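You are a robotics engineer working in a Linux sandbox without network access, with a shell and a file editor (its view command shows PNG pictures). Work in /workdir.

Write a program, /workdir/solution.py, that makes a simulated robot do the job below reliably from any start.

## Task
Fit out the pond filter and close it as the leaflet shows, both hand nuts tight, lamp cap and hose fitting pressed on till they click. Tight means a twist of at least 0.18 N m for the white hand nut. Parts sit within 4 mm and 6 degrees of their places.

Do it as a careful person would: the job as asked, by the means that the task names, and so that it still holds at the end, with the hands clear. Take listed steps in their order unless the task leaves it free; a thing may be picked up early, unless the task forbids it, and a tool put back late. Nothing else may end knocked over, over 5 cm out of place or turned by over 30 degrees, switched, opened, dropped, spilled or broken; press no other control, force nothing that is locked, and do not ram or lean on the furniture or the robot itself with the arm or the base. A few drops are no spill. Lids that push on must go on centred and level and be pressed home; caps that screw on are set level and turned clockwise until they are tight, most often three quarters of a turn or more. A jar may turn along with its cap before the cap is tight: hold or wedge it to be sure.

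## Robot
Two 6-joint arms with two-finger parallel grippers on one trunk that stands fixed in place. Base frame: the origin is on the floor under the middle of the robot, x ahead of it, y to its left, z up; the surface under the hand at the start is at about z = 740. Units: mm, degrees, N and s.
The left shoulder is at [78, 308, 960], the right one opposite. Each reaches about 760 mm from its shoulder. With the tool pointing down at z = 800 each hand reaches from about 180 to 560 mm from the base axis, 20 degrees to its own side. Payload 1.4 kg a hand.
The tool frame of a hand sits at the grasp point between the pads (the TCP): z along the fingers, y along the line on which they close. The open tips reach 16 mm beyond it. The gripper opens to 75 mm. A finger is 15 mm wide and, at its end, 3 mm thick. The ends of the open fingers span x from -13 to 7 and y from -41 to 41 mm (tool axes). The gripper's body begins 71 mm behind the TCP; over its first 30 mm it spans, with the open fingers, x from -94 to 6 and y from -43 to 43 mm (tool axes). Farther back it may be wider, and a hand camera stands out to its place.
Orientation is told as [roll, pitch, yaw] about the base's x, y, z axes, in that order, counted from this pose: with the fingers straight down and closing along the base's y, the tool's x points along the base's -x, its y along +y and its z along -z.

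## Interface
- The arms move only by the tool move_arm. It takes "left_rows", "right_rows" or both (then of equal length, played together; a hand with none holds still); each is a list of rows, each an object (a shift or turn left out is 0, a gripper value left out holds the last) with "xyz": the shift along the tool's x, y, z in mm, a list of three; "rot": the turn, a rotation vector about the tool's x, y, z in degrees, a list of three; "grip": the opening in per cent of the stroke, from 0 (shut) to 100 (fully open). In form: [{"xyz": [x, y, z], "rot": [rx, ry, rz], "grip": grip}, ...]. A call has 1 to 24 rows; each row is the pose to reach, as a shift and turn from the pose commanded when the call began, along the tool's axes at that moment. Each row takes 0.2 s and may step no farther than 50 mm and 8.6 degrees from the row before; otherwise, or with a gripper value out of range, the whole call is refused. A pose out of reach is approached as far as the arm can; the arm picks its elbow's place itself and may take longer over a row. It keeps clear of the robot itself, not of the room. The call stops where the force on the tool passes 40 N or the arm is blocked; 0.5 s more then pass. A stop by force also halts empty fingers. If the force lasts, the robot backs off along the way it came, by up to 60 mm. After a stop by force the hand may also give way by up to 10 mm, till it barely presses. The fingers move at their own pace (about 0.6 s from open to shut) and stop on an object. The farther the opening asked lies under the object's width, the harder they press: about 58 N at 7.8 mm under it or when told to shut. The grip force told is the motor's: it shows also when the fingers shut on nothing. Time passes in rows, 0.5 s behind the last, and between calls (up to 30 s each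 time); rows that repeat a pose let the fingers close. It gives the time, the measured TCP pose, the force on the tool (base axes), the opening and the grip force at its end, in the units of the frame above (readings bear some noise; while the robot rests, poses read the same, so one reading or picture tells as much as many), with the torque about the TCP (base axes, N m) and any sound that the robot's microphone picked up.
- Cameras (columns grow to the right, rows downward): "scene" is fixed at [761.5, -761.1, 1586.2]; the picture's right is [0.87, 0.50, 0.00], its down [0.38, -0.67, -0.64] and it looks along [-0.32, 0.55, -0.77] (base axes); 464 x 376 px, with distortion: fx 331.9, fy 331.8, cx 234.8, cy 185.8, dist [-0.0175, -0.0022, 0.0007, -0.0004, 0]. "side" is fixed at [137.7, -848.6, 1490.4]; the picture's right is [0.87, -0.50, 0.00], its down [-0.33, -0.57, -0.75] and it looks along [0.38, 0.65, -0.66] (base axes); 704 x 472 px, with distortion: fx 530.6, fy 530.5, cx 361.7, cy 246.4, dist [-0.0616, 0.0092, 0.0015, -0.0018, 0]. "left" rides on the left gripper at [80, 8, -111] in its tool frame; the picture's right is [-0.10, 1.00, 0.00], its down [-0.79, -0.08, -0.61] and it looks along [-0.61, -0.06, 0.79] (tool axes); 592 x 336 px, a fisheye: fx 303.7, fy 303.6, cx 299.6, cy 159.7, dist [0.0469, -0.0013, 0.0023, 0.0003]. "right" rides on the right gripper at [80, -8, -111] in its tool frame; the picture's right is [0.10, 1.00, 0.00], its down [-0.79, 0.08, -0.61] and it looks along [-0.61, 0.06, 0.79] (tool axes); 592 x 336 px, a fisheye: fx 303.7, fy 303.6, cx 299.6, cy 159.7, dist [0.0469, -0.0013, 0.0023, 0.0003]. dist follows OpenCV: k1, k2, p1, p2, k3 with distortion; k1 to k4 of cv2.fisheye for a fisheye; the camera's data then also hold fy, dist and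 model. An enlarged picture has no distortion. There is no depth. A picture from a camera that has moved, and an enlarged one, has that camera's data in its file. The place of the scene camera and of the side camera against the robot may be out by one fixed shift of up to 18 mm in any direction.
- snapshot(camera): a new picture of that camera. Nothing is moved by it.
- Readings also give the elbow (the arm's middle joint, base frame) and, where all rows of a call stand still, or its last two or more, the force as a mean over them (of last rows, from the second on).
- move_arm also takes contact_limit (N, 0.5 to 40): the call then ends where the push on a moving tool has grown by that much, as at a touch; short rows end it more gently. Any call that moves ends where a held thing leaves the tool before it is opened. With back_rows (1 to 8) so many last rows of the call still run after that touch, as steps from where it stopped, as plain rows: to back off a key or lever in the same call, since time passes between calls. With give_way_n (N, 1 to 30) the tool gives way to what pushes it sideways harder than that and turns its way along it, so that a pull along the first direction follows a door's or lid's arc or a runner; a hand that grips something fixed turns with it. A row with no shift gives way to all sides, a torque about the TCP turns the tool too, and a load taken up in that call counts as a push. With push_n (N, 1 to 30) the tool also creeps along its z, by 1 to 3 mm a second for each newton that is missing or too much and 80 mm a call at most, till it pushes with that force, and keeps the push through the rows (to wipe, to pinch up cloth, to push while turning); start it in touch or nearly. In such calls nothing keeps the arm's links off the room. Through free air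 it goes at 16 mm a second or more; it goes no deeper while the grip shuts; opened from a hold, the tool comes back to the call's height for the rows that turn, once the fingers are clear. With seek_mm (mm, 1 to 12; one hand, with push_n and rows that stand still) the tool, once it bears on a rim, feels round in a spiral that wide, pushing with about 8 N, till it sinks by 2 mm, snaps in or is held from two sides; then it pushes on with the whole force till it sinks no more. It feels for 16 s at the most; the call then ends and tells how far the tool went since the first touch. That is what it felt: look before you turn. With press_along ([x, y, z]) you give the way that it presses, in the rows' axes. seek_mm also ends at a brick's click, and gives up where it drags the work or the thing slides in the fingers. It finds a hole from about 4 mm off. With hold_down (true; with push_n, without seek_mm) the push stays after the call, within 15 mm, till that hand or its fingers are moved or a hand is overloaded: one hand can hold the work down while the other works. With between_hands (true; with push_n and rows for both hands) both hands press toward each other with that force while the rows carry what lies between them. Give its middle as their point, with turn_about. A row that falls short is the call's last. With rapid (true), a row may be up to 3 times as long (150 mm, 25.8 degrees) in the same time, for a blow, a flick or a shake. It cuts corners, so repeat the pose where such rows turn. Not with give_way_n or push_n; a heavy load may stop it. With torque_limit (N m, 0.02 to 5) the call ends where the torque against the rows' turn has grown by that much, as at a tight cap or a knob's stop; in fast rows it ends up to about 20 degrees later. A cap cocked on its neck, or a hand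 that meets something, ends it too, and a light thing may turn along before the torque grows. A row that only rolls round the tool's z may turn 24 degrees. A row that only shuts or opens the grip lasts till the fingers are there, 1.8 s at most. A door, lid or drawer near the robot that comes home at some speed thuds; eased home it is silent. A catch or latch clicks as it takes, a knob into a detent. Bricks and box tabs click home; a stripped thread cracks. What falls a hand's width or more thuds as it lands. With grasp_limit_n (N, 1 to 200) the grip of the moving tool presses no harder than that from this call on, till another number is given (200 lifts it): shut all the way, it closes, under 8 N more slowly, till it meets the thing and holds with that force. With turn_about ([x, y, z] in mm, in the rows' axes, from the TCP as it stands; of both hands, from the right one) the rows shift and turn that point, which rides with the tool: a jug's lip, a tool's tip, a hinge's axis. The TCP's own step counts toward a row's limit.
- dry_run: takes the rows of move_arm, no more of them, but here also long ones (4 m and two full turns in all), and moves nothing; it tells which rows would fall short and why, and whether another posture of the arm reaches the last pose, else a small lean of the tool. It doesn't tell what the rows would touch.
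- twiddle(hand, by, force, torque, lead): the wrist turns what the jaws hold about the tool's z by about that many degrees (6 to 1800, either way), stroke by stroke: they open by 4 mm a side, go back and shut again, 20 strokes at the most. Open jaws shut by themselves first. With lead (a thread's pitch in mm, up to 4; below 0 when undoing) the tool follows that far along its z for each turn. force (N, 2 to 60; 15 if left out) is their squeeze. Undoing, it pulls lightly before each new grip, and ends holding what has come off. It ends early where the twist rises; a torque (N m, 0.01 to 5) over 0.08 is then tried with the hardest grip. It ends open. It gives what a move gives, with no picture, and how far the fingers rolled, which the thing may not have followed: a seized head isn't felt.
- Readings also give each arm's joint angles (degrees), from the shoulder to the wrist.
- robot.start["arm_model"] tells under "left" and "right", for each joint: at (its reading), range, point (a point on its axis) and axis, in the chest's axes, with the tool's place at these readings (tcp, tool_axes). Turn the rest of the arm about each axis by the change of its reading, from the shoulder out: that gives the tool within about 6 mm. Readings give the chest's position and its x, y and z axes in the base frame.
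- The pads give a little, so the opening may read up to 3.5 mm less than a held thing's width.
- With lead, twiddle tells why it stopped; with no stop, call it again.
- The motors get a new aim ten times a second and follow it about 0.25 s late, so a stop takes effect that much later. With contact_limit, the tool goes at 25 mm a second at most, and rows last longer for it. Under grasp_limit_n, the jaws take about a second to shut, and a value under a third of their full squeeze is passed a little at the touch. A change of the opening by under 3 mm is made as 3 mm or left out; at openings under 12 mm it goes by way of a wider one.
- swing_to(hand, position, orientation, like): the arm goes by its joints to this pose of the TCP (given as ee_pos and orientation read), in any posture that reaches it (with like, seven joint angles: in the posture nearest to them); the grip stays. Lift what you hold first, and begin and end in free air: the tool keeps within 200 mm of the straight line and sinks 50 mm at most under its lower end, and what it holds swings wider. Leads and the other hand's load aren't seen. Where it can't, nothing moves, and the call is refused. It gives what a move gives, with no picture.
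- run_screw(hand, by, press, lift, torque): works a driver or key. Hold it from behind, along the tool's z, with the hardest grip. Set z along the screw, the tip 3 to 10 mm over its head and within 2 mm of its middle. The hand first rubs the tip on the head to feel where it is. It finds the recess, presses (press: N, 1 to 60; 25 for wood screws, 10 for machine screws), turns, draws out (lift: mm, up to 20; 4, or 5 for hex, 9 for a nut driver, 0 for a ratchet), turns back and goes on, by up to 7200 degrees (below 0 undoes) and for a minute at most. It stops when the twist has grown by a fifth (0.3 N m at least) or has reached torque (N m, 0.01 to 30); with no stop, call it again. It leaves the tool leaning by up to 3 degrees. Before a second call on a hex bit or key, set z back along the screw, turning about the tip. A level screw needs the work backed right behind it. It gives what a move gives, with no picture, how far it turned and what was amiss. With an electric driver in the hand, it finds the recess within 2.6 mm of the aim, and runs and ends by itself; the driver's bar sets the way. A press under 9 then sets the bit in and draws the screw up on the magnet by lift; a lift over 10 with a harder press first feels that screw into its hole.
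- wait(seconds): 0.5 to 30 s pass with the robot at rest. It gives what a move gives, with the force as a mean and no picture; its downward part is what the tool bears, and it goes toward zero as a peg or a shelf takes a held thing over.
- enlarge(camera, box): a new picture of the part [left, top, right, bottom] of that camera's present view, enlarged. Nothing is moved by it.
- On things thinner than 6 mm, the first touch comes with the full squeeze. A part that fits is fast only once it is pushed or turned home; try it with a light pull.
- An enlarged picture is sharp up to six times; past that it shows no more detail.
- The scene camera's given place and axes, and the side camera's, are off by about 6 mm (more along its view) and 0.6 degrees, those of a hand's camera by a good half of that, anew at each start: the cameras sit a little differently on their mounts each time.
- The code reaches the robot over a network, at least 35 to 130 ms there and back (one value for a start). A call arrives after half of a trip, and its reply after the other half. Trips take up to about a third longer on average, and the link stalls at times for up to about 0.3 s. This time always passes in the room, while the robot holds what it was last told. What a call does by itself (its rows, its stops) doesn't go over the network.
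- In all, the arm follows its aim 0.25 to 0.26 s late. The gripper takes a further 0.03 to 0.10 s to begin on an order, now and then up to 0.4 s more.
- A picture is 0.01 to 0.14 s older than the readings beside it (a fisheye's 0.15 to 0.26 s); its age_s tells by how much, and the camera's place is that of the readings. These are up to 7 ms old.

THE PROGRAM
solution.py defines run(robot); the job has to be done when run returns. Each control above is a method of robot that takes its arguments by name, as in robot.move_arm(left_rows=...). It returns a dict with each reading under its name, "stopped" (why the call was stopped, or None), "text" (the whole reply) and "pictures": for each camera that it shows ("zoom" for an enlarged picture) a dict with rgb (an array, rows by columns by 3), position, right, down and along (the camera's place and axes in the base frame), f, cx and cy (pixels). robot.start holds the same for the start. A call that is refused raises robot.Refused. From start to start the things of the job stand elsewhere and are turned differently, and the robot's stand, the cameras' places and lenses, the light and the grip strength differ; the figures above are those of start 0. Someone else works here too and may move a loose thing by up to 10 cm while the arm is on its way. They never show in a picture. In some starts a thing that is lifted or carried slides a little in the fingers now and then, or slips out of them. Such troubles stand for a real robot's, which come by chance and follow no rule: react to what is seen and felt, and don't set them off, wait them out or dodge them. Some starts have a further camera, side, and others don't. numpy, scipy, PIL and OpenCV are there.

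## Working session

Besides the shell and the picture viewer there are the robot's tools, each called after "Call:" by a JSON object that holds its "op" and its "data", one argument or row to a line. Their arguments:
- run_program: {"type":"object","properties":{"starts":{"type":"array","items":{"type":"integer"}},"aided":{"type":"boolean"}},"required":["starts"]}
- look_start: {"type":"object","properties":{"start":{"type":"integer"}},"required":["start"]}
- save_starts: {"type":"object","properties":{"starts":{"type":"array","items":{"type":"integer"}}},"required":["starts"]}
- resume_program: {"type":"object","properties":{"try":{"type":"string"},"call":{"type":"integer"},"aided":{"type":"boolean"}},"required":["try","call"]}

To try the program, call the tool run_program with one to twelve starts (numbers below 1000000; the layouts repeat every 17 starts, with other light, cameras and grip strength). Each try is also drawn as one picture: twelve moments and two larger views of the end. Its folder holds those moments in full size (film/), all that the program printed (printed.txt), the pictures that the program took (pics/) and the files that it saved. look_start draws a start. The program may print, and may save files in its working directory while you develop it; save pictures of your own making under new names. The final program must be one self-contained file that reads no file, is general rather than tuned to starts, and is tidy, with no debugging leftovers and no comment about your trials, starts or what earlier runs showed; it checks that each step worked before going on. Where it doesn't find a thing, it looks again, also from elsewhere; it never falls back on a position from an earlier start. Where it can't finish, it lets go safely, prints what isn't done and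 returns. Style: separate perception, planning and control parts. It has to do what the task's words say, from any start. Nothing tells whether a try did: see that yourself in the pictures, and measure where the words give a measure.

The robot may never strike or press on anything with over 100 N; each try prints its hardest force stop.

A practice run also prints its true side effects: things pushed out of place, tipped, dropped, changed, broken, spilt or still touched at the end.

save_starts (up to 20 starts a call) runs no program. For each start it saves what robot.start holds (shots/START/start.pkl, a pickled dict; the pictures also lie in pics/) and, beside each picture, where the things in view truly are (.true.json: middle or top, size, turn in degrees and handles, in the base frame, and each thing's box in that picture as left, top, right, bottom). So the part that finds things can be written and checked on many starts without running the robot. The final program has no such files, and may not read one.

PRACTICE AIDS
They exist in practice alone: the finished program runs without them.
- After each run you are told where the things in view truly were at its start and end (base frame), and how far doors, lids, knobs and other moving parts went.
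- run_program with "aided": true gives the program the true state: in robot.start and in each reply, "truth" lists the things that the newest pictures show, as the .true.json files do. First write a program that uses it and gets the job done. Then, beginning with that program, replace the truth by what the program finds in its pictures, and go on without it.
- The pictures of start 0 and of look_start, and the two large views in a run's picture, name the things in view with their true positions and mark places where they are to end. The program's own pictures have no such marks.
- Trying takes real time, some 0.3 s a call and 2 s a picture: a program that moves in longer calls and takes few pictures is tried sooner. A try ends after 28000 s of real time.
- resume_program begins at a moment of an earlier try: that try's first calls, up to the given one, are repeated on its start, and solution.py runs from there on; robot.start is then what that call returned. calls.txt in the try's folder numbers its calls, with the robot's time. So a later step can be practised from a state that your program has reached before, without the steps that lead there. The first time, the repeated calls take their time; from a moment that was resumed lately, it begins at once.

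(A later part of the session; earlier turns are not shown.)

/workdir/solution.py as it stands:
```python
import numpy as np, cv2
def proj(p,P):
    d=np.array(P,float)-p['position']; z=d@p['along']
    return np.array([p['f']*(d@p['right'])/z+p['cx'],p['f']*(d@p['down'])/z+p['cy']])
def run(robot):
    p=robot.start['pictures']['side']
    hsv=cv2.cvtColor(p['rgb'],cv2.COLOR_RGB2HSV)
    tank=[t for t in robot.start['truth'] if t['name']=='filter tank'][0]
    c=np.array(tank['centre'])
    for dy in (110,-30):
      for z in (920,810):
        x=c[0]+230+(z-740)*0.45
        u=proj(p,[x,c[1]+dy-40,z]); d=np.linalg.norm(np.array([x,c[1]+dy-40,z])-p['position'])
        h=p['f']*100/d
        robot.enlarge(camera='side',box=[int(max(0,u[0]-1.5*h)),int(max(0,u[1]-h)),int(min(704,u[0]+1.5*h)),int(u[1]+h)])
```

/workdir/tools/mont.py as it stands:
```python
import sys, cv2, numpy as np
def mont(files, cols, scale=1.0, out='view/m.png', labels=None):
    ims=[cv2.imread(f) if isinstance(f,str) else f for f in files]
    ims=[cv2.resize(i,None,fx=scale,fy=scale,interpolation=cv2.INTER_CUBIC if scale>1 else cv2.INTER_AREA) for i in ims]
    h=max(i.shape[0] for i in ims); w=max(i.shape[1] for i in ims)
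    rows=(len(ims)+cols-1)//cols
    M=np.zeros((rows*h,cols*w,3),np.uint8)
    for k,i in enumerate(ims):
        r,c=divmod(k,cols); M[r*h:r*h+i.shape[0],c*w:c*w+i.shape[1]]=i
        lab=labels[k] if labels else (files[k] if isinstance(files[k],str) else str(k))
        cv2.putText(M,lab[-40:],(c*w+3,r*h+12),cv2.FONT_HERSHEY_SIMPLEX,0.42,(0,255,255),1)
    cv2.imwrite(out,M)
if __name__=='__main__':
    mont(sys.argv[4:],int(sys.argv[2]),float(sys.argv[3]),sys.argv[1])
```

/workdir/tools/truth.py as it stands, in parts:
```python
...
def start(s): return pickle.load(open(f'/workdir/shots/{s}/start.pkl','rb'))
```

View /workdir/view/m.png

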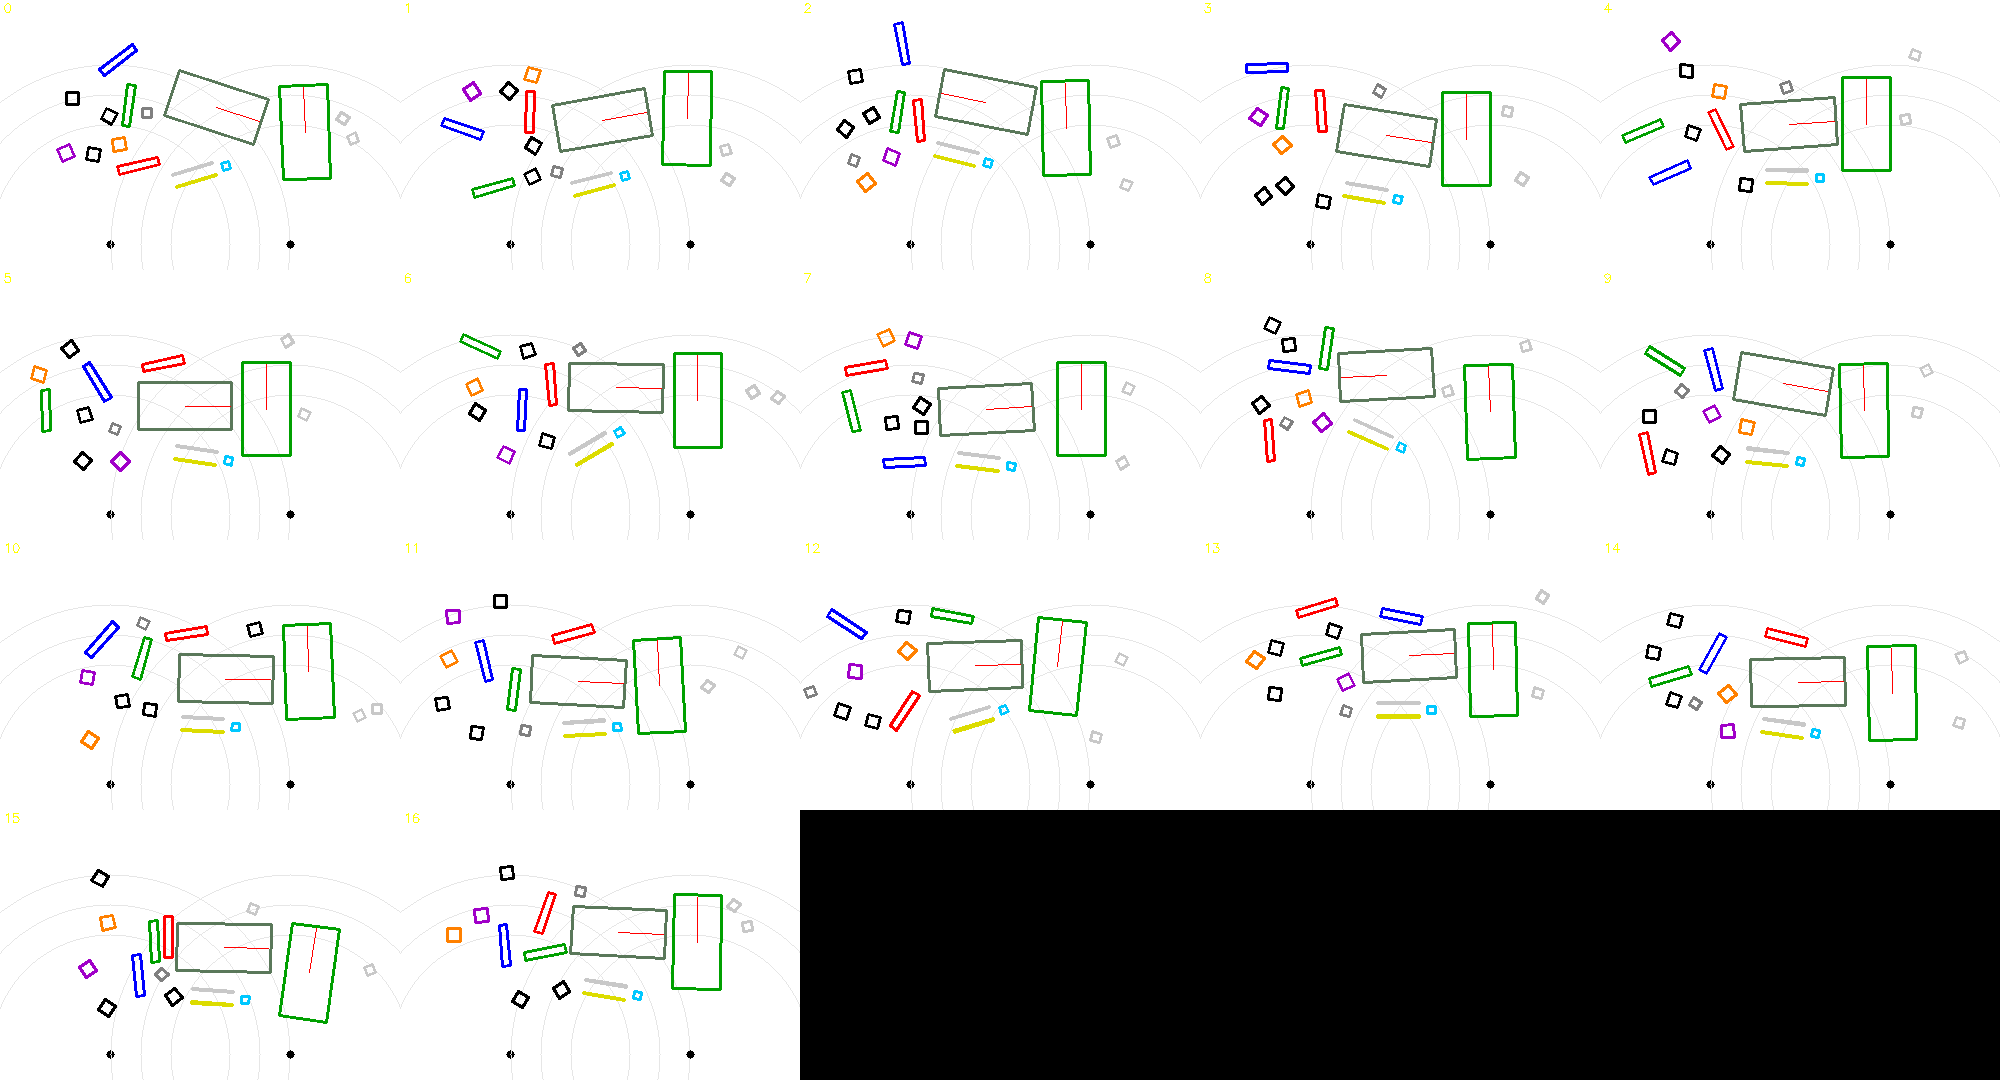

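Call:
{"op": "run_program", "data": {
  "starts": [3,8],
  "aided": true
}}

```text
start 3: the program ran to its end; ended at 0 s after 4 calls; force stops 0; side effects: none; picture: runs/003_start3/film.png
truly, at the start (base frame, mm): filter tank middle [421.0, 44.0, 804.0], turned -99.0 degrees; yellow divider middle [208.0, 119.0, 792.0], turned -10.0 degrees; white divider middle [251.0, 111.0, 792.0], turned -10.0 degrees; grey standpipe middle [570.0, 69.0, 784.0], turned 151.0 degrees; orange cartridge middle [390.0, 392.0, 786.0], turned -138.0 degrees; purple cartridge middle [484.0, 471.0, 786.0], turned 145.0 degrees; blue filter pad middle [647.0, 443.0, 787.0], turned -178.0 degrees; red filter pad middle [503.0, 263.0, 787.0], turned -86.0 degrees; green filter pad middle [513.0, 392.0, 787.0], turned -97.0 degrees; black filter brush middle [201.0, 255.0, 786.0], turned -102.0 degrees; black filter brush middle [253.0, 382.0, 786.0], turned -47.0 degrees; black filter brush middle [220.0, 455.0, 786.0], turned -140.0 degrees; green filter lid middle [410.0, -222.0, 755.0], turned 0.0 degrees; ultraviolet lamp middle [209.0, 7.0, 801.0], turned -100.0 degrees; white hand nut middle [276.0, -407.0, 749.0], turned -124.0 degrees; white hand nut middle [501.0, -358.0, 749.0], turned 172.0 degrees
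truly, at the end (base frame, mm): filter tank middle [421.0, 44.0, 804.0], turned -99.0 degrees; yellow divider middle [208.0, 119.0, 792.0], turned -10.0 degrees; white divider middle [251.0, 111.0, 792.0], turned -10.0 degrees; grey standpipe middle [570.0, 69.0, 784.0], turned 151.0 degrees; orange cartridge middle [390.0, 392.0, 786.0], turned -138.0 degrees; purple cartridge middle [484.0, 471.0, 786.0], turned 145.0 degrees; blue filter pad middle [647.0, 443.0, 787.0], turned -178.0 degrees; red filter pad middle [503.0, 263.0, 787.0], turned -86.0 degrees; green filter pad middle [513.0, 392.0, 787.0], turned -97.0 degrees; black filter brush middle [201.0, 255.0, 786.0], turned -102.0 degrees; black filter brush middle [253.0, 382.0, 786.0], turned -47.0 degrees; black filter brush middle [220.0, 455.0, 786.0], turned -140.0 degrees; green filter lid middle [410.0, -222.0, 755.0], turned 0.0 degrees; ultraviolet lamp middle [209.0, 7.0, 801.0], turned -100.0 degrees; white hand nut middle [276.0, -407.0, 749.0], turned -124.0 degrees; white hand nut middle [501.0, -358.0, 749.0], turned 172.0 degrees

start 8: the program ran to its end; ended at 0 s after 4 calls; force stops 0; side effects: none; picture: runs/003_start8/film.png
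truly, at the start (base frame, mm): filter tank middle [523.0, 46.0, 804.0], turned 93.0 degrees; yellow divider middle [305.0, 106.0, 792.0], turned -23.0 degrees; white divider middle [345.0, 89.0, 792.0], turned -23.0 degrees; grey standpipe middle [362.0, 379.0, 784.0], turned -32.0 degrees; orange cartridge middle [446.0, 320.0, 786.0], turned -163.0 degrees; purple cartridge middle [364.0, 258.0, 786.0], turned 41.0 degrees; blue filter pad middle [549.0, 368.0, 787.0], turned 173.0 degrees; red filter pad middle [305.0, 435.0, 787.0], turned -86.0 degrees; green filter pad middle [612.0, 245.0, 787.0], turned -98.0 degrees; black filter brush middle [424.0, 464.0, 786.0], turned -51.0 degrees; black filter brush middle [623.0, 369.0, 786.0], turned -175.0 degrees; black filter brush middle [687.0, 426.0, 786.0], turned 156.0 degrees; green filter lid middle [401.0, -300.0, 755.0], turned 2.0 degrees; ultraviolet lamp middle [282.0, -4.0, 801.0], turned -113.0 degrees; white hand nut middle [469.0, -159.0, 749.0], turned 16.0 degrees; white hand nut middle [619.0, -419.0, 749.0], turned -166.0 degrees
truly, at the end (base frame, mm): filter tank middle [523.0, 46.0, 804.0], turned 93.0 degrees; yellow divider middle [305.0, 106.0, 792.0], turned -23.0 degrees; white divider middle [345.0, 89.0, 792.0], turned -23.0 degrees; grey standpipe middle [362.0, 379.0, 784.0], turned -32.0 degrees; orange cartridge middle [446.0, 320.0, 786.0], turned -163.0 degrees; purple cartridge middle [364.0, 258.0, 786.0], turned 41.0 degrees; blue filter pad middle [549.0, 368.0, 787.0], turned 173.0 degrees; red filter pad middle [305.0, 435.0, 787.0], turned -86.0 degrees; green filter pad middle [612.0, 245.0, 787.0], turned -98.0 degrees; black filter brush middle [424.0, 464.0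, 786.0], turned -51.0 degrees; black filter brush middle [623.0, 369.0, 786.0], turned -175.0 degrees; black filter brush middle [687.0, 426.0, 786.0], turned 156.0 degrees; green filter lid middle [401.0, -300.0, 755.0], turned 2.0 degrees; ultraviolet lamp middle [282.0, -4.0, 801.0], turned -113.0 degrees; white hand nut middle [469.0, -159.0, 749.0], turned 16.0 degrees; white hand nut middle [619.0, -419.0, 749.0], turned -166.0 degrees
```

```bash
cd /workdir; python3 tools/mont.py view/m.png 3 1 runs/003_start3/pics/00[1-4]_zoom.png runs/003_start8/pics/00[1-4]_zoom.png
```

```text
(no output)
```

View /workdir/view/m.png

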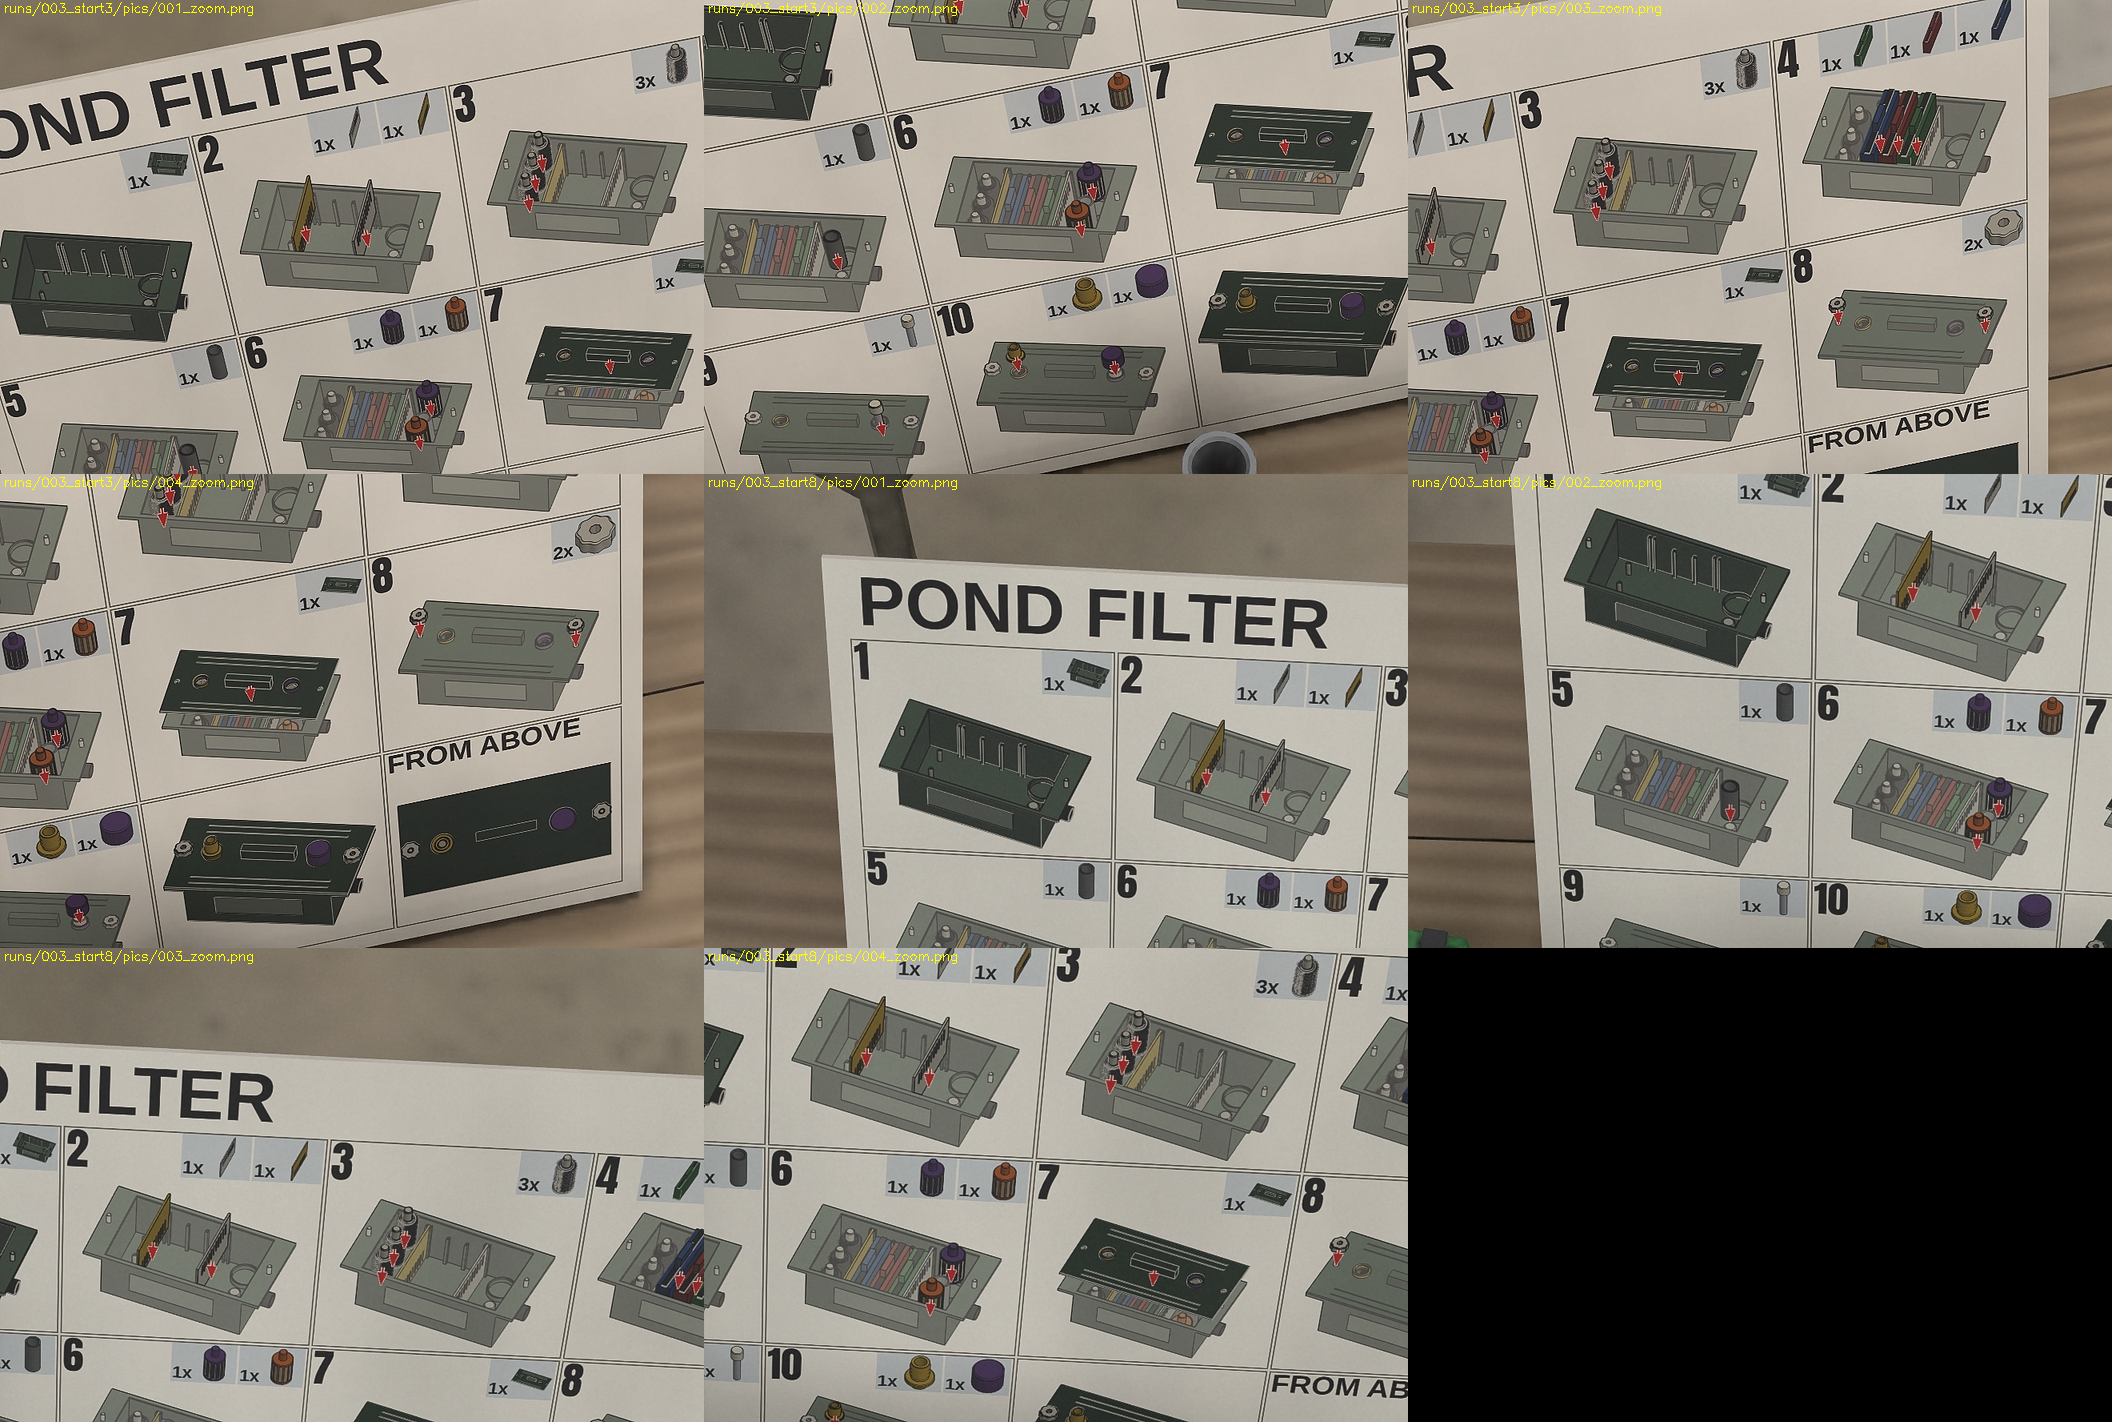

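```bash
cd /workdir; mkdir -p exp; cat > exp/base.py <<'EOF'
import numpy as np, cv2, pickle, time
from scipy.spatial.transform import Rotation as Rot
DOWN=np.diag([-1.,1.,-1.])
def rv(v): return cv2.Rodrigues(np.asarray(v,float).reshape(3,1))[0]
def logr(R): return Rot.from_matrix(R).as_rotvec()
def pose(R,p):
    T=np.eye(4); T[:3,:3]=R; T[:3,3]=p; return T
def inv(T): return pose(T[:3,:3].T,-T[:3,:3].T@T[:3,3])
def rpy(o): return Rot.from_euler('xyz',o,degrees=True).as_matrix()@DOWN
def torpy(R): return Rot.from_matrix(R@DOWN).as_euler('xyz',degrees=True)
def tool(p,yaw=0,tilt=0): return pose(rpy([0,-tilt,yaw]),p)
J=[0,1,3,4,5,6]
class Kin:
    def __init__(s,m,chest):
        s.q0=np.radians(np.array(m['at'])[J]); s.lim=np.radians(np.array(m['range'])[J])
        s.pt=np.array(m['point'])[J]+chest; a=np.array(m['axis'])[J]; s.ax=a/np.linalg.norm(a,axis=1)[:,None]
        u,_,v=np.linalg.svd(np.array(m['tool_axes']).T); s.T0=pose(u@v,np.array(m['tcp'])+chest)
    def chain(s,q):
        T=np.eye(4); P=[];A=[]
        for i in range(6):
            P.append(T[:3,:3]@s.pt[i]+T[:3,3]); A.append(T[:3,:3]@s.ax[i])
            R=rv(s.ax[i]*(q[i]-s.q0[i])); T=T@pose(R,s.pt[i]-R@s.pt[i])
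        return T@s.T0,np.array(P),np.array(A)
    def fk(s,q): return s.chain(q)[0]
    def jac(s,q):
        T,P,A=s.chain(q); return np.vstack([np.cross(A,T[:3,3]-P).T,A.T])
    def ik(s,T,q):
        q=np.array(q)
        for _ in range(60):
            F=s.fk(q); e=np.r_[T[:3,3]-F[:3,3],200*logr(T[:3,:3]@F[:3,:3].T)]
            if np.linalg.norm(e)<1e-3: return q
            Jm=s.jac(q); Jm[3:]*=200
            d=np.linalg.solve(Jm.T@Jm+4*np.eye(6),Jm.T@e); q=np.clip(q+d/max(1,abs(d).max()/0.3),s.lim[:,0],s.lim[:,1])
        return None
LOG=[]
class Hand:
    def __init__(s,robot,name):
        s.robot=robot; s.name=name; s.kin=Kin(robot.start['arm_model'][name],np.array([0,0,960.])); s.take(robot.start); s.cmd=s.T.copy()
    def take(s,r):
        n=s.name; s.r=r; s.T=pose(rpy(r[n+'_orientation']),r[n+'_ee_pos']); s.q=np.radians(np.array(r[n+'_joint angles'])[J])
        s.F=np.r_[r[n+'_wrist_force'],r[n+'_wrist_torque']]; s.w=r[n+'_gripper_width']
    def log(s,tag,**k): LOG.append(dict(tag=tag,hand=s.name,cmd=s.cmd.copy(),T=s.T.copy(),q=s.q.copy(),F=s.F.copy(),w=s.w,t=s.r['time_s'],stopped=s.r['stopped'],**k))
    def swing(s,T):
        r=s.robot.swing_to(hand=s.name,position=T[:3,3].tolist(),orientation=torpy(T[:3,:3]).tolist()); s.take(r); s.cmd=T.copy(); s.log('swing'); return r
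    def rows(s,Ts,grip=None,tag='rows',**k):
        for i in range(0,len(Ts),24):
            rows=[]
            for T in Ts[i:i+24]:
                D=inv(s.cmd)@T; row={'xyz':D[:3,3].tolist(),'rot':np.degrees(logr(D[:3,:3])).tolist()}
                if grip is not None: row['grip']=grip
                rows.append(row)
            r=s.robot.move_arm(**{s.name+'_rows':rows},**k); s.take(r); s.cmd=Ts[i:i+24][-1].copy(); s.log(tag)
            if r['stopped']: print('STOP',r['stopped']); break
        return r
    def line(s,T,step=30,turn=6,hold=2,**k):
        d=T[:3,3]-s.cmd[:3,3]; w=logr(T[:3,:3]@s.cmd[:3,:3].T); n=max(1,int(np.ceil(max(np.linalg.norm(d)/step,np.degrees(np.linalg.norm(w))/turn))))
        return s.rows([pose(rv(w*i/n)@s.cmd[:3,:3],s.cmd[:3,3]+d*i/n) for i in range(1,n+1)]+[T]*hold,**k)
    def shot(s,box=None,tag='pic'):
        p=s.robot.snapshot(camera=s.name)['pictures'][s.name] if box is None else s.robot.enlarge(camera=s.name,box=box)['pictures']['zoom']
        s.log(tag,pic=p); return p
def save(): pickle.dump(LOG,open('log.pkl','wb'))
np.set_printoptions(precision=2,suppress=True,linewidth=160)
EOF
cat > exp/e1.py <<'EOF'
def run(robot):
    import os; print(os.getcwd(), os.path.exists('/workdir/exp'))
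    t0=time.time()
    h=Hand(robot,'right')
    T=tool([420,-200,930],10,10)
    r=h.swing(T); print(r['text'])
    qc=h.kin.ik(T,h.q)
    print('qc',np.degrees(qc),'q',np.degrees(h.q), 'fk err',h.kin.fk(h.q)[:3,3]-h.T[:3,3])
    for j in range(6):
        amp=1.5 if j<3 else 3.0
        for a in (0.25,0.5,0.75,1,0.75,0.5,0.25,0,-0.25,-0.5,-0.75,-1,-0.75,-.5,-.25,0):
            q=qc.copy(); q[j]+=np.radians(a*amp)
            h.rows([h.kin.fk(q)]*3,tag='step')
            qq=h.kin.ik(h.T,h.q)
            print(j,'%5.2f'%(a*amp),np.degrees(h.q-qc),(h.kin.jac(h.q)*np.array([.001]*3+[1]*3)[:,None]).T@h.F)
    print(time.time()-t0)
    save()
EOF
cat exp/base.py exp/e1.py > solution.py
```

```text
(no output)
```

Call:
{"op": "run_program", "data": {
  "starts": [8]
}}

```text
start 8: the program ran to its end; ended at 117 s after 97 calls; force stops 0; side effects: none; picture: runs/004_start8/film.png
truly, at the start (base frame, mm): filter tank middle [523.0, 46.0, 804.0], turned 93.0 degrees; yellow divider middle [305.0, 106.0, 792.0], turned -23.0 degrees; white divider middle [345.0, 89.0, 792.0], turned -23.0 degrees; grey standpipe middle [362.0, 379.0, 784.0], turned -32.0 degrees; orange cartridge middle [446.0, 320.0, 786.0], turned -163.0 degrees; purple cartridge middle [364.0, 258.0, 786.0], turned 41.0 degrees; blue filter pad middle [549.0, 368.0, 787.0], turned 173.0 degrees; red filter pad middle [305.0, 435.0, 787.0], turned -86.0 degrees; green filter pad middle [612.0, 245.0, 787.0], turned -98.0 degrees; black filter brush middle [424.0, 464.0, 786.0], turned -51.0 degrees; black filter brush middle [623.0, 369.0, 786.0], turned -175.0 degrees; black filter brush middle [687.0, 426.0, 786.0], turned 156.0 degrees; green filter lid middle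 [401.0, -300.0, 755.0], turned 2.0 degrees; ultraviolet lamp middle [282.0, -4.0, 801.0], turned -113.0 degrees; white hand nut middle [469.0, -159.0, 749.0], turned 16.0 degrees; white hand nut middle [619.0, -419.0, 749.0], turned -166.0 degrees
truly, at the end (base frame, mm): filter tank middle [523.0, 46.0, 804.0], turned 93.0 degrees; yellow divider middle [305.0, 106.0, 792.0], turned -23.0 degrees; white divider middle [345.0, 89.0, 792.0], turned -23.0 degrees; grey standpipe middle [362.0, 379.0, 784.0], turned -32.0 degrees; orange cartridge middle [446.0, 320.0, 786.0], turned -163.0 degrees; purple cartridge middle [364.0, 258.0, 786.0], turned 41.0 degrees; blue filter pad middle [549.0, 368.0, 787.0], turned 173.0 degrees; red filter pad middle [305.0, 435.0, 787.0], turned -86.0 degrees; green filter pad middle [612.0, 245.0, 787.0], turned -98.0 degrees; black filter brush middle [424.0, 464.0, 786.0], turned -51.0 degrees; black filter brush middle [623.0, 369.0, 786.0], turned -175.0 degrees; black filter brush middle [687.0, 426.0, 786.0], turned 156.0 degrees; green filter lid middle [401.0, -300.0, 755.0], turned 2.0 degrees; ultraviolet lamp middle [282.0, -4.0, 801.0], turned -113.0 degrees; white hand nut middle [469.0, -159.0, 749.0], turned 16.0 degrees; white hand nut middle [619.0, -419.0, 749.0], turned -166.0 degrees
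  0.56] [-0.11 -0.61 -1.04 -0.65 -0.01  0.04]
4  3.00 [-0.12 -0.03 -0.32 -1.09  1.87  0.56] [-0.08 -0.17 -0.21 -0.15 -0.07  0.03]
4  2.25 [-0.12 -0.03 -0.32 -1.09  1.87  0.56] [-0.   -0.44 -0.39 -0.13 -0.07  0.04]
4  1.50 [-0.12 -0.03 -0.32 -0.89  1.67  0.56] [-0.1  -0.01  0.19  0.14  0.07  0.01]
4  0.75 [-0.12 -0.03 -0.32 -0.89  1.57  0.56] [ 0.13 -0.12 -0.39 -0.33 -0.02  0.09]
4  0.00 [-0.12 -0.03 -0.32 -0.89  1.17  0.56] [-0.38 -0.34 -0.62 -0.38  0.19 -0.01]
4 -0.75 [-0.12 -0.03 -0.32 -0.89  0.17  0.56] [ 0.07  0.18 -0.12 -0.3   0.01  0.04]
4 -1.50 [-0.12 -0.03 -0.32 -0.89 -0.33  0.56] [-0.01 -0.22 -0.39 -0.26  0.04  0.07]
4 -2.25 [-0.12 -0.03 -0.32 -0.89 -1.33  0.56] [-0.02 -0.14 -0.4  -0.32  0.04  0.05]
4 -3.00 [-0.02 -0.03 -0.32 -0.89 -1.73  0.56] [-0.14 -0.08  0.15  0.15  0.12  0.01]
4 -2.25 [-0.02 -0.03 -0.32 -0.89 -1.63  0.56] [-0.23 -0.26 -0.47 -0.32  0.15 -0.  ]
4 -1.50 [-0.02 -0.03 -0.32 -0.89 -1.53  0.56] [-0.21 -0.45 -0.95 -0.63  0.07  0.04]
4 -0.75 [-0.12 -0.03 -0.22 -0.89 -1.43  0.56] [-0.34 -0.67 -0.74 -0.28  0.07  0.01]
4  0.00 [-0.02 -0.03 -0.22 -0.59 -0.93  0.46] [-0.01 -0.05 -0.31 -0.31 -0.09  0.04]
5  0.75 [-0.12 -0.03 -0.22 -0.59 -0.83  0.56] [-0.15 -0.24  0.01  0.14 -0.   -0.05]
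5  1.50 [-0.12 -0.03 -0.22 -0.59 -0.83  0.66] [-0.43 -0.45 -0.48 -0.22  0.16 -0.1 ]
5  2.25 [-0.02 -0.03 -0.22 -0.59 -0.83  1.26] [ 0.19  0.1   0.37  0.26 -0.12 -0.03]
5  3.00 [-0.12 -0.03 -0.22 -0.59 -0.83  1.96] [ 0.39  0.41  0.14 -0.2  -0.21 -0.04]
5  2.25 [-0.12 -0.03 -0.22 -0.59 -0.83  1.86] [-0.22 -0.08 -0.07 -0.05  0.09 -0.08]
5  1.50 [-0.02 -0.03 -0.22 -0.59 -0.83  1.76] [ 0.13  0.04  0.   -0.07 -0.12  0.06]
5  0.75 [-0.02 -0.03 -0.22 -0.59 -0.83  1.56] [ 0.1   0.17  0.15 -0.   -0.14  0.07]
5  0.00 [-0.02 -0.03 -0.22 -0.59 -0.83  0.96] [ 0.14  0.03  0.05 -0.01 -0.18  0.08]
5 -0.75 [-0.02 -0.03 -0.22 -0.59 -0.83  0.26] [ 0.07  0.07 -0.01 -0.08 -0.14  0.09]
5 -1.50 [-0.02 -0.03 -0.22 -0.59 -0.83 -0.44] [-0.07  0.11 -0.03 -0.12 -0.05  0.08]
5 -2.25 [-0.02 -0.03 -0.22 -0.59 -0.83 -1.04] [-0.46 -0.29  0.07  0.24  0.13 -0.01]
5 -3.00 [-0.02 -0.03 -0.22 -0.59 -0.83 -2.04] [ 0.12 -0.26 -0.28 -0.12 -0.09  0.06]
5 -2.25 [-0.12 -0.03 -0.22 -0.59 -0.83 -2.04] [-0.27 -0.16 -0.11 -0.04  0.1  -0.02]
5 -1.50 [-0.12 -0.03 -0.22 -0.59 -0.83 -1.94] [ 0.05  0.44  0.44  0.07 -0.06 -0.02]
5 -0.75 [-0.02 -0.03 -0.22 -0.59 -0.83 -1.84] [-0.17  0.16  0.14 -0.02  0.06 -0.1 ]
5  0.00 [-0.02 -0.03 -0.22 -0.49 -0.83 -0.84] [-0.12 -0.19 -0.32 -0.2   0.04 -0.04]
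49.63281273841858
```

```bash
cd /workdir; head -95 runs/004_start8/printed.txt | cut -c1-150
```

```text
/workdir/runs/004_start8 True
time_s: 0.9
left_ee_pos: [267.1, 455.7, 995.3]
left_orientation: [-0.5, 1.0, 0.7]
left_wrist_force: [-0.3, -0.4, 0.1]
left_wrist_torque: [0.01, 0.0, -0.03]
left_gripper_width: 75.1
left_grasp_force: 0.1
left_joint angles: [-31.9, 6.3, 0.0, 94.7, 80.2, 90.1, -31.1]
left_elbow: [100.9, 326.1, 1222.1]
right_ee_pos: [403.0, -203.7, 926.6]
right_orientation: [-0.3, -6.4, 6.7]
right_wrist_force: [-3.9, -1.2, -1.7]
right_wrist_torque: [0.01, 0.04, -0.07]
right_gripper_width: 75.1
right_grasp_force: 0.1
right_joint angles: [15.2, 22.9, 0.0, 88.3, 62.4, 91.2, 8.4]
right_elbow: [179.0, -267.9, 1203.0]
chest position: [-0.0, -0.1, 960.0]
chest axes: [[1.0, 0.0, 0.0], [0.0, 1.0, 0.0001], [0.0, -0.0001, 1.0]]
qc [15.32 23.33 86.82 59.89 90.93  5.24] q [15.2 22.9 88.3 62.4 91.2  8.4] fk err [ 0.15 -0.03  0.16]
0  0.38 [-0.12 -0.43  1.08  1.01  0.27  0.86] [-0.22  0.6   1.28  0.85  0.07  0.03]
0  0.75 [ 0.18 -0.33  1.08  1.01  0.27  0.86] [-0.16  1.11  1.78  0.98  0.09  0.03]
0  1.12 [ 0.58 -0.33  1.08  1.01  0.27  0.76] [-0.43  0.9   1.96  1.33  0.2  -0.01]
0  1.50 [ 1.08 -0.33  0.98  1.01  0.27  0.76] [-0.37  0.82  1.61  1.04  0.19 -0.01]
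0  1.12 [ 0.98 -0.33  0.98  1.01  0.27  0.76] [-0.18  0.39  1.12  0.84  0.05  0.05]
0  0.75 [ 0.78 -0.33  0.98  1.01  0.27  0.76] [ 0.26  0.63  1.24  0.8  -0.09  0.04]
0  0.38 [ 0.68 -0.33  0.88  1.01  0.27  0.76] [ 0.24  0.38  0.92  0.64 -0.13  0.09]
0  0.00 [ 0.48 -0.33  0.88  0.91  0.27  0.76] [ 0.17  0.61  1.    0.56 -0.11  0.08]
0 -0.38 [ 0.18 -0.33  0.88  0.91  0.27  0.76] [0.02 0.34 0.88 0.65 0.   0.03]
0 -0.75 [-0.22 -0.33  0.88  0.91  0.27  0.76] [ 0.51  0.38  0.9   0.65 -0.23  0.05]
0 -1.12 [-0.52 -0.33  0.88  0.91  0.27  0.66] [ 0.22  0.7   1.11  0.61 -0.06  0.03]
0 -1.50 [-1.12 -0.33  0.88  0.91  0.27  0.66] [ 0.65  0.8   1.43  0.88 -0.3   0.11]
0 -1.12 [-1.02 -0.33  0.78  0.91  0.27  0.76] [-0.26  0.51  1.08  0.72  0.09  0.03]
0 -0.75 [-0.82 -0.33  0.78  0.81  0.27  0.66] [ 0.33  0.23  0.66  0.53 -0.16  0.07]
0 -0.38 [-0.72 -0.33  0.78  0.81  0.27  0.76] [-0.16  0.05  0.47  0.47  0.03 -0.  ]
0  0.00 [-0.52 -0.33  0.78  0.71  0.27  0.76] [-0.36  0.48  1.03  0.7   0.17  0.01]
1  0.38 [-0.42 -0.33  0.78  0.71  0.27  0.76] [-0.03  0.24  0.96  0.79  0.03  0.05]
1  0.75 [-0.42 -0.23  0.78  0.71  0.27  0.76] [-0.06  0.51  1.55  1.18  0.03  0.  ]
1  1.12 [-0.42 -0.03  0.78  0.71  0.27  0.76] [ 0.03  0.88  2.23  1.61 -0.01 -0.01]
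1  1.50 [-0.42 -0.03  0.78  0.71  0.27  0.76] [-0.49  0.58  1.5   1.09  0.22 -0.04]
1  1.12 [-0.42 -0.03  0.68  0.71  0.27  0.76] [-0.1   0.55  1.93  1.52  0.04 -0.02]
1  0.75 [-0.42 -0.03  0.68  0.71  0.27  0.76] [-0.17  0.24  1.4   1.2   0.04  0.  ]
1  0.38 [-0.42 -0.03  0.58  0.71  0.27  0.76] [0.02 0.41 0.62 0.33 0.01 0.03]
1  0.00 [-0.42 -0.03  0.58  0.71  0.27  0.66] [-0.21  0.09  0.04  0.02  0.09  0.02]
1 -0.38 [-0.32 -0.03  0.58  0.71  0.27  0.66] [-0.16  0.68  1.08  0.59  0.09 -0.01]
1 -0.75 [-0.32 -0.03  0.58  0.71  0.27  0.66] [-0.24  0.42  0.45  0.18  0.08  0.05]
1 -1.12 [-0.32 -0.13  0.48  0.71  0.27  0.66] [ 0.08  0.32  0.39  0.17 -0.05  0.07]
1 -1.50 [-0.32 -0.13  0.48  0.71  0.27  0.66] [-0.27  0.4  -0.01 -0.28  0.13  0.01]
1 -1.12 [-0.32 -0.13  0.48  0.71  0.27  0.66] [ 0.01  0.17 -0.42 -0.48 -0.    0.05]
1 -0.75 [-0.32 -0.13  0.48  0.71  0.27  0.66] [-0.2   0.28 -0.21 -0.36  0.04  0.06]
1 -0.38 [-0.32 -0.13  0.48  0.71  0.27  0.66] [ 0.19  0.08  0.08  0.05 -0.1   0.07]
1  0.00 [-0.32 -0.13  0.48  0.71  0.27  0.66] [-0.35  0.1   0.45  0.38  0.14 -0.  ]
2  0.38 [-0.32 -0.13  0.48  0.61  0.27  0.66] [-0.05 -0.16  0.01  0.17 -0.    0.05]
2  0.75 [-0.32 -0.13  0.48  0.61  0.27  0.66] [-0.4  -0.1  -0.63 -0.46  0.15  0.02]
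2  1.12 [-0.22 -0.03  0.48  0.61  0.27  0.66] [-0.04 -0.03 -0.02  0.03  0.02  0.08]
2  1.50 [-0.22 -0.03  0.58  0.61  0.27  0.66] [-0.4  -0.67 -0.9  -0.4   0.12  0.04]
2  1.12 [-0.22 -0.03  0.58  0.61  0.27  0.66] [-0.57 -0.05 -0.48 -0.4   0.23 -0.  ]
2  0.75 [-0.22 -0.03  0.58  0.61  0.27  0.66] [-0.34 -0.07  0.1   0.18  0.14  0.01]
2  0.38 [-0.22 -0.03  0.58  0.61  0.27  0.66] [-0.14  0.55  1.41  1.01  0.08  0.01]
2  0.00 [-0.22 -0.03  0.48  0.61  0.27  0.66] [-0.12  0.37  0.86  0.62  0.05  0.03]
2 -0.38 [-0.22 -0.03  0.48  0.61  0.27  0.66] [-0.14  0.48  0.83  0.47  0.09  0.  ]
2 -0.75 [-0.22 -0.03  0.18  0.61  0.27  0.66] [ 0.03  0.37  1.28  1.02 -0.02  0.02]
2 -1.12 [-0.32 -0.03 -0.12  0.61  0.27  0.56] [-0.13  0.56  1.18  0.8   0.05  0.02]
2 -1.50 [-0.32 -0.13 -0.52  0.61  0.27  0.56] [-0.06  0.87  1.16  0.58  0.02  0.03]
2 -1.12 [-0.22 -0.03 -0.52  0.61  0.27  0.56] [-0.36  0.54  1.08  0.69  0.15  0.01]
2 -0.75 [-0.22 -0.13 -0.52  0.61  0.27  0.56] [-0.07 -0.31 -0.16  0.09  0.03  0.04]
2 -0.38 [-0.22 -0.03 -0.52  0.61  0.27  0.56] [ 0.16  0.17  0.3   0.2  -0.05  0.07]
2  0.00 [-0.22 -0.03 -0.52  0.61  0.27  0.56] [-0.1  -0.44 -0.71 -0.36  0.03  0.05]
3  0.75 [-0.12 -0.03 -0.52  0.61  0.27  0.56] [-0.11 -0.45 -0.68 -0.35  0.03  0.03]
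3  1.50 [-0.12 -0.03 -0.52  0.71  0.17  0.56] [ 0.19 -0.25 -0.42 -0.27 -0.08  0.09]
3  2.25 [-0.22 -0.03 -0.52  1.01  0.17  0.56] [ 0.07 -0.11 -0.32 -0.27 -0.04  0.09]
3  3.00 [-0.12 -0.03 -0.52  2.01  0.17  0.56] [ 0.15 -0.41 -0.53 -0.31 -0.08  0.06]
3  2.25 [-0.22 -0.03 -0.42  2.01  0.17  0.56] [-0.    0.04  0.26  0.18 -0.03  0.11]
3  1.50 [-0.12 -0.03 -0.42  1.91  0.27  0.56] [-0.67 -0.31 -0.54 -0.31  0.31 -0.03]
3  0.75 [-0.12 -0.03 -0.42  1.91  0.27  0.56] [-0.09 -0.2  -0.29 -0.09  0.05  0.01]
3  0.00 [-0.12 -0.03 -0.42  1.01  0.27  0.56] [-0.14 -0.57 -0.73 -0.26  0.06  0.03]
3 -0.75 [-0.12 -0.03 -0.42  0.71  0.27  0.56] [-0.02  0.2   0.42  0.32 -0.01  0.05]
3 -1.50 [-0.12 -0.03 -0.42 -0.09  0.27  0.56] [-0.09 -0.23  0.27  0.48  0.04  0.  ]
3 -2.25 [-0.12 -0.03 -0.42 -0.89  0.27  0.56] [-0.31 -0.    0.38  0.41  0.1   0.03]
3 -3.00 [-0.12 -0.03 -0.42 -1.59  0.27  0.56] [ 0.36 -0.08  0.13  0.24 -0.13  0.06]
3 -2.25 [-0.12 -0.03 -0.42 -1.59  0.27  0.56] [ 0.33 -0.09  0.06  0.15 -0.15  0.08]
3 -1.50 [-0.12 -0.03 -0.42 -1.59  0.27  0.56] [-0.14 -0.37 -0.67 -0.41  0.04 -0.03]
3 -0.75 [-0.12 -0.03 -0.42 -1.59  0.17  0.56] [-0.09 -0.53 -0.7  -0.34  0.03  0.08]
3  0.00 [-0.22 -0.03 -0.42 -1.09  0.17  0.56] [-0.17 -0.33 -0.3  -0.12  0.08 -0.03]
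4  0.75 [-0.12 -0.03 -0.42 -1.09  0.37  0.56] [-0.13 -0.28 -0.13  0.06  0.01  0.04]
4  1.50 [-0.12 -0.03 -0.42 -1.09  0.47  0.56] [ 0.42 -0.41 -0.79 -0.52 -0.27  0.09]
4  2.25 [-0.12 -0.03 -0.42 -1.09  0.97  0.56] [-0.11 -0.61 -1.04 -0.65 -0.01  0.04]
4  3.00 [-0.12 -0.03 -0.32 -1.09  1.87  0.56] [-0.08 -0.17 -0.21 -0.15 -0.07  0.03]
4  2.25 [-0.12 -0.03 -0.32 -1.09  1.87  0.56] [-0.   -0.44 -0.39 -0.13 -0.07  0.04]
4  1.50 [-0.12 -0.03 -0.32 -0.89  1.67  0.56] [-0.1  -0.01  0.19  0.14  0.07  0.01]
4  0.75 [-0.12 -0.03 -0.32 -0.89  1.57  0.56] [ 0.13 -0.12 -0.39 -0.33 -0.02  0.09]
4  0.00 [-0.12 -0.03 -0.32 -0.89  1.17  0.56] [-0.38 -0.34 -0.62 -0.38  0.19 -0.01]
4 -0.75 [-0.12 -0.03 -0.32 -0.89  0.17  0.56] [ 0.07  0.18 -0.12 -0.3   0.01  0.04]
4 -1.50 [-0.12 -0.03 -0.32 -0.89 -0.33  0.56] [-0.01 -0.22 -0.39 -0.26  0.04  0.07]
```

```bash
cd /workdir; cat > exp/e2.py <<'EOF'
def proj(p,P):
    d=np.array(P,float)-p['position']; z=d@p['along']
    return np.array([p['f']*(d@p['right'])/z+p['cx'],p['f']*(d@p['down'])/z+p['cy']])
def run(robot):
    H={n:Hand(robot,n) for n in ('left','right')}
    H['left'].line(tool([200,600,1000],60,0)); H['right'].line(tool([200,-600,1000],-60,0))
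    for cam in ('side','scene'):
        p=robot.start['pictures'][cam]; hh,ww=p['rgb'].shape[:2]
        pts=[(t['name'],t['centre']) for t in robot.start['truth'] if t['name'] not in ('filter tank','green filter lid')]
        for t in robot.start['truth']:
            if t['name'] in ('filter tank','green filter lid'):
                a=np.radians(t['yaw'])
                for k in (-100,0,100): pts.append((t['name']+str(k),np.array(t['centre'])+k*np.array([np.cos(a),np.sin(a),0])))
        hsv=cv2.cvtColor(p['rgb'],cv2.COLOR_RGB2HSV)
        us=[(n,proj(p,P)) for n,P in pts]
        for nm,lo,hi in (('yel',20,32),('pur',125,145)):
            n,l,st,ce=cv2.connectedComponentsWithStats(cv2.inRange(hsv,(lo,110,40),(hi,255,255)))
            for i in np.argsort(-st[1:,4])[:3]: us.append((nm,ce[i+1]))
        for n,u in us:
            if cam=='scene' and n[:3] not in('yel','pur','fil'): continue
            w,h=ww/12,hh/12
            u=np.clip(u,[w,h],[ww-w,hh-h])
            z=robot.enlarge(camera=cam,box=[int(u[0]-w),int(u[1]-h),int(u[0]+w),int(u[1]+h)])['pictures']['zoom']
            LOG.append(dict(tag=n,cam=cam,pic=z))
    save()
EOF
cat exp/base.py exp/e2.py > solution.py
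```

```text
(no output)
```

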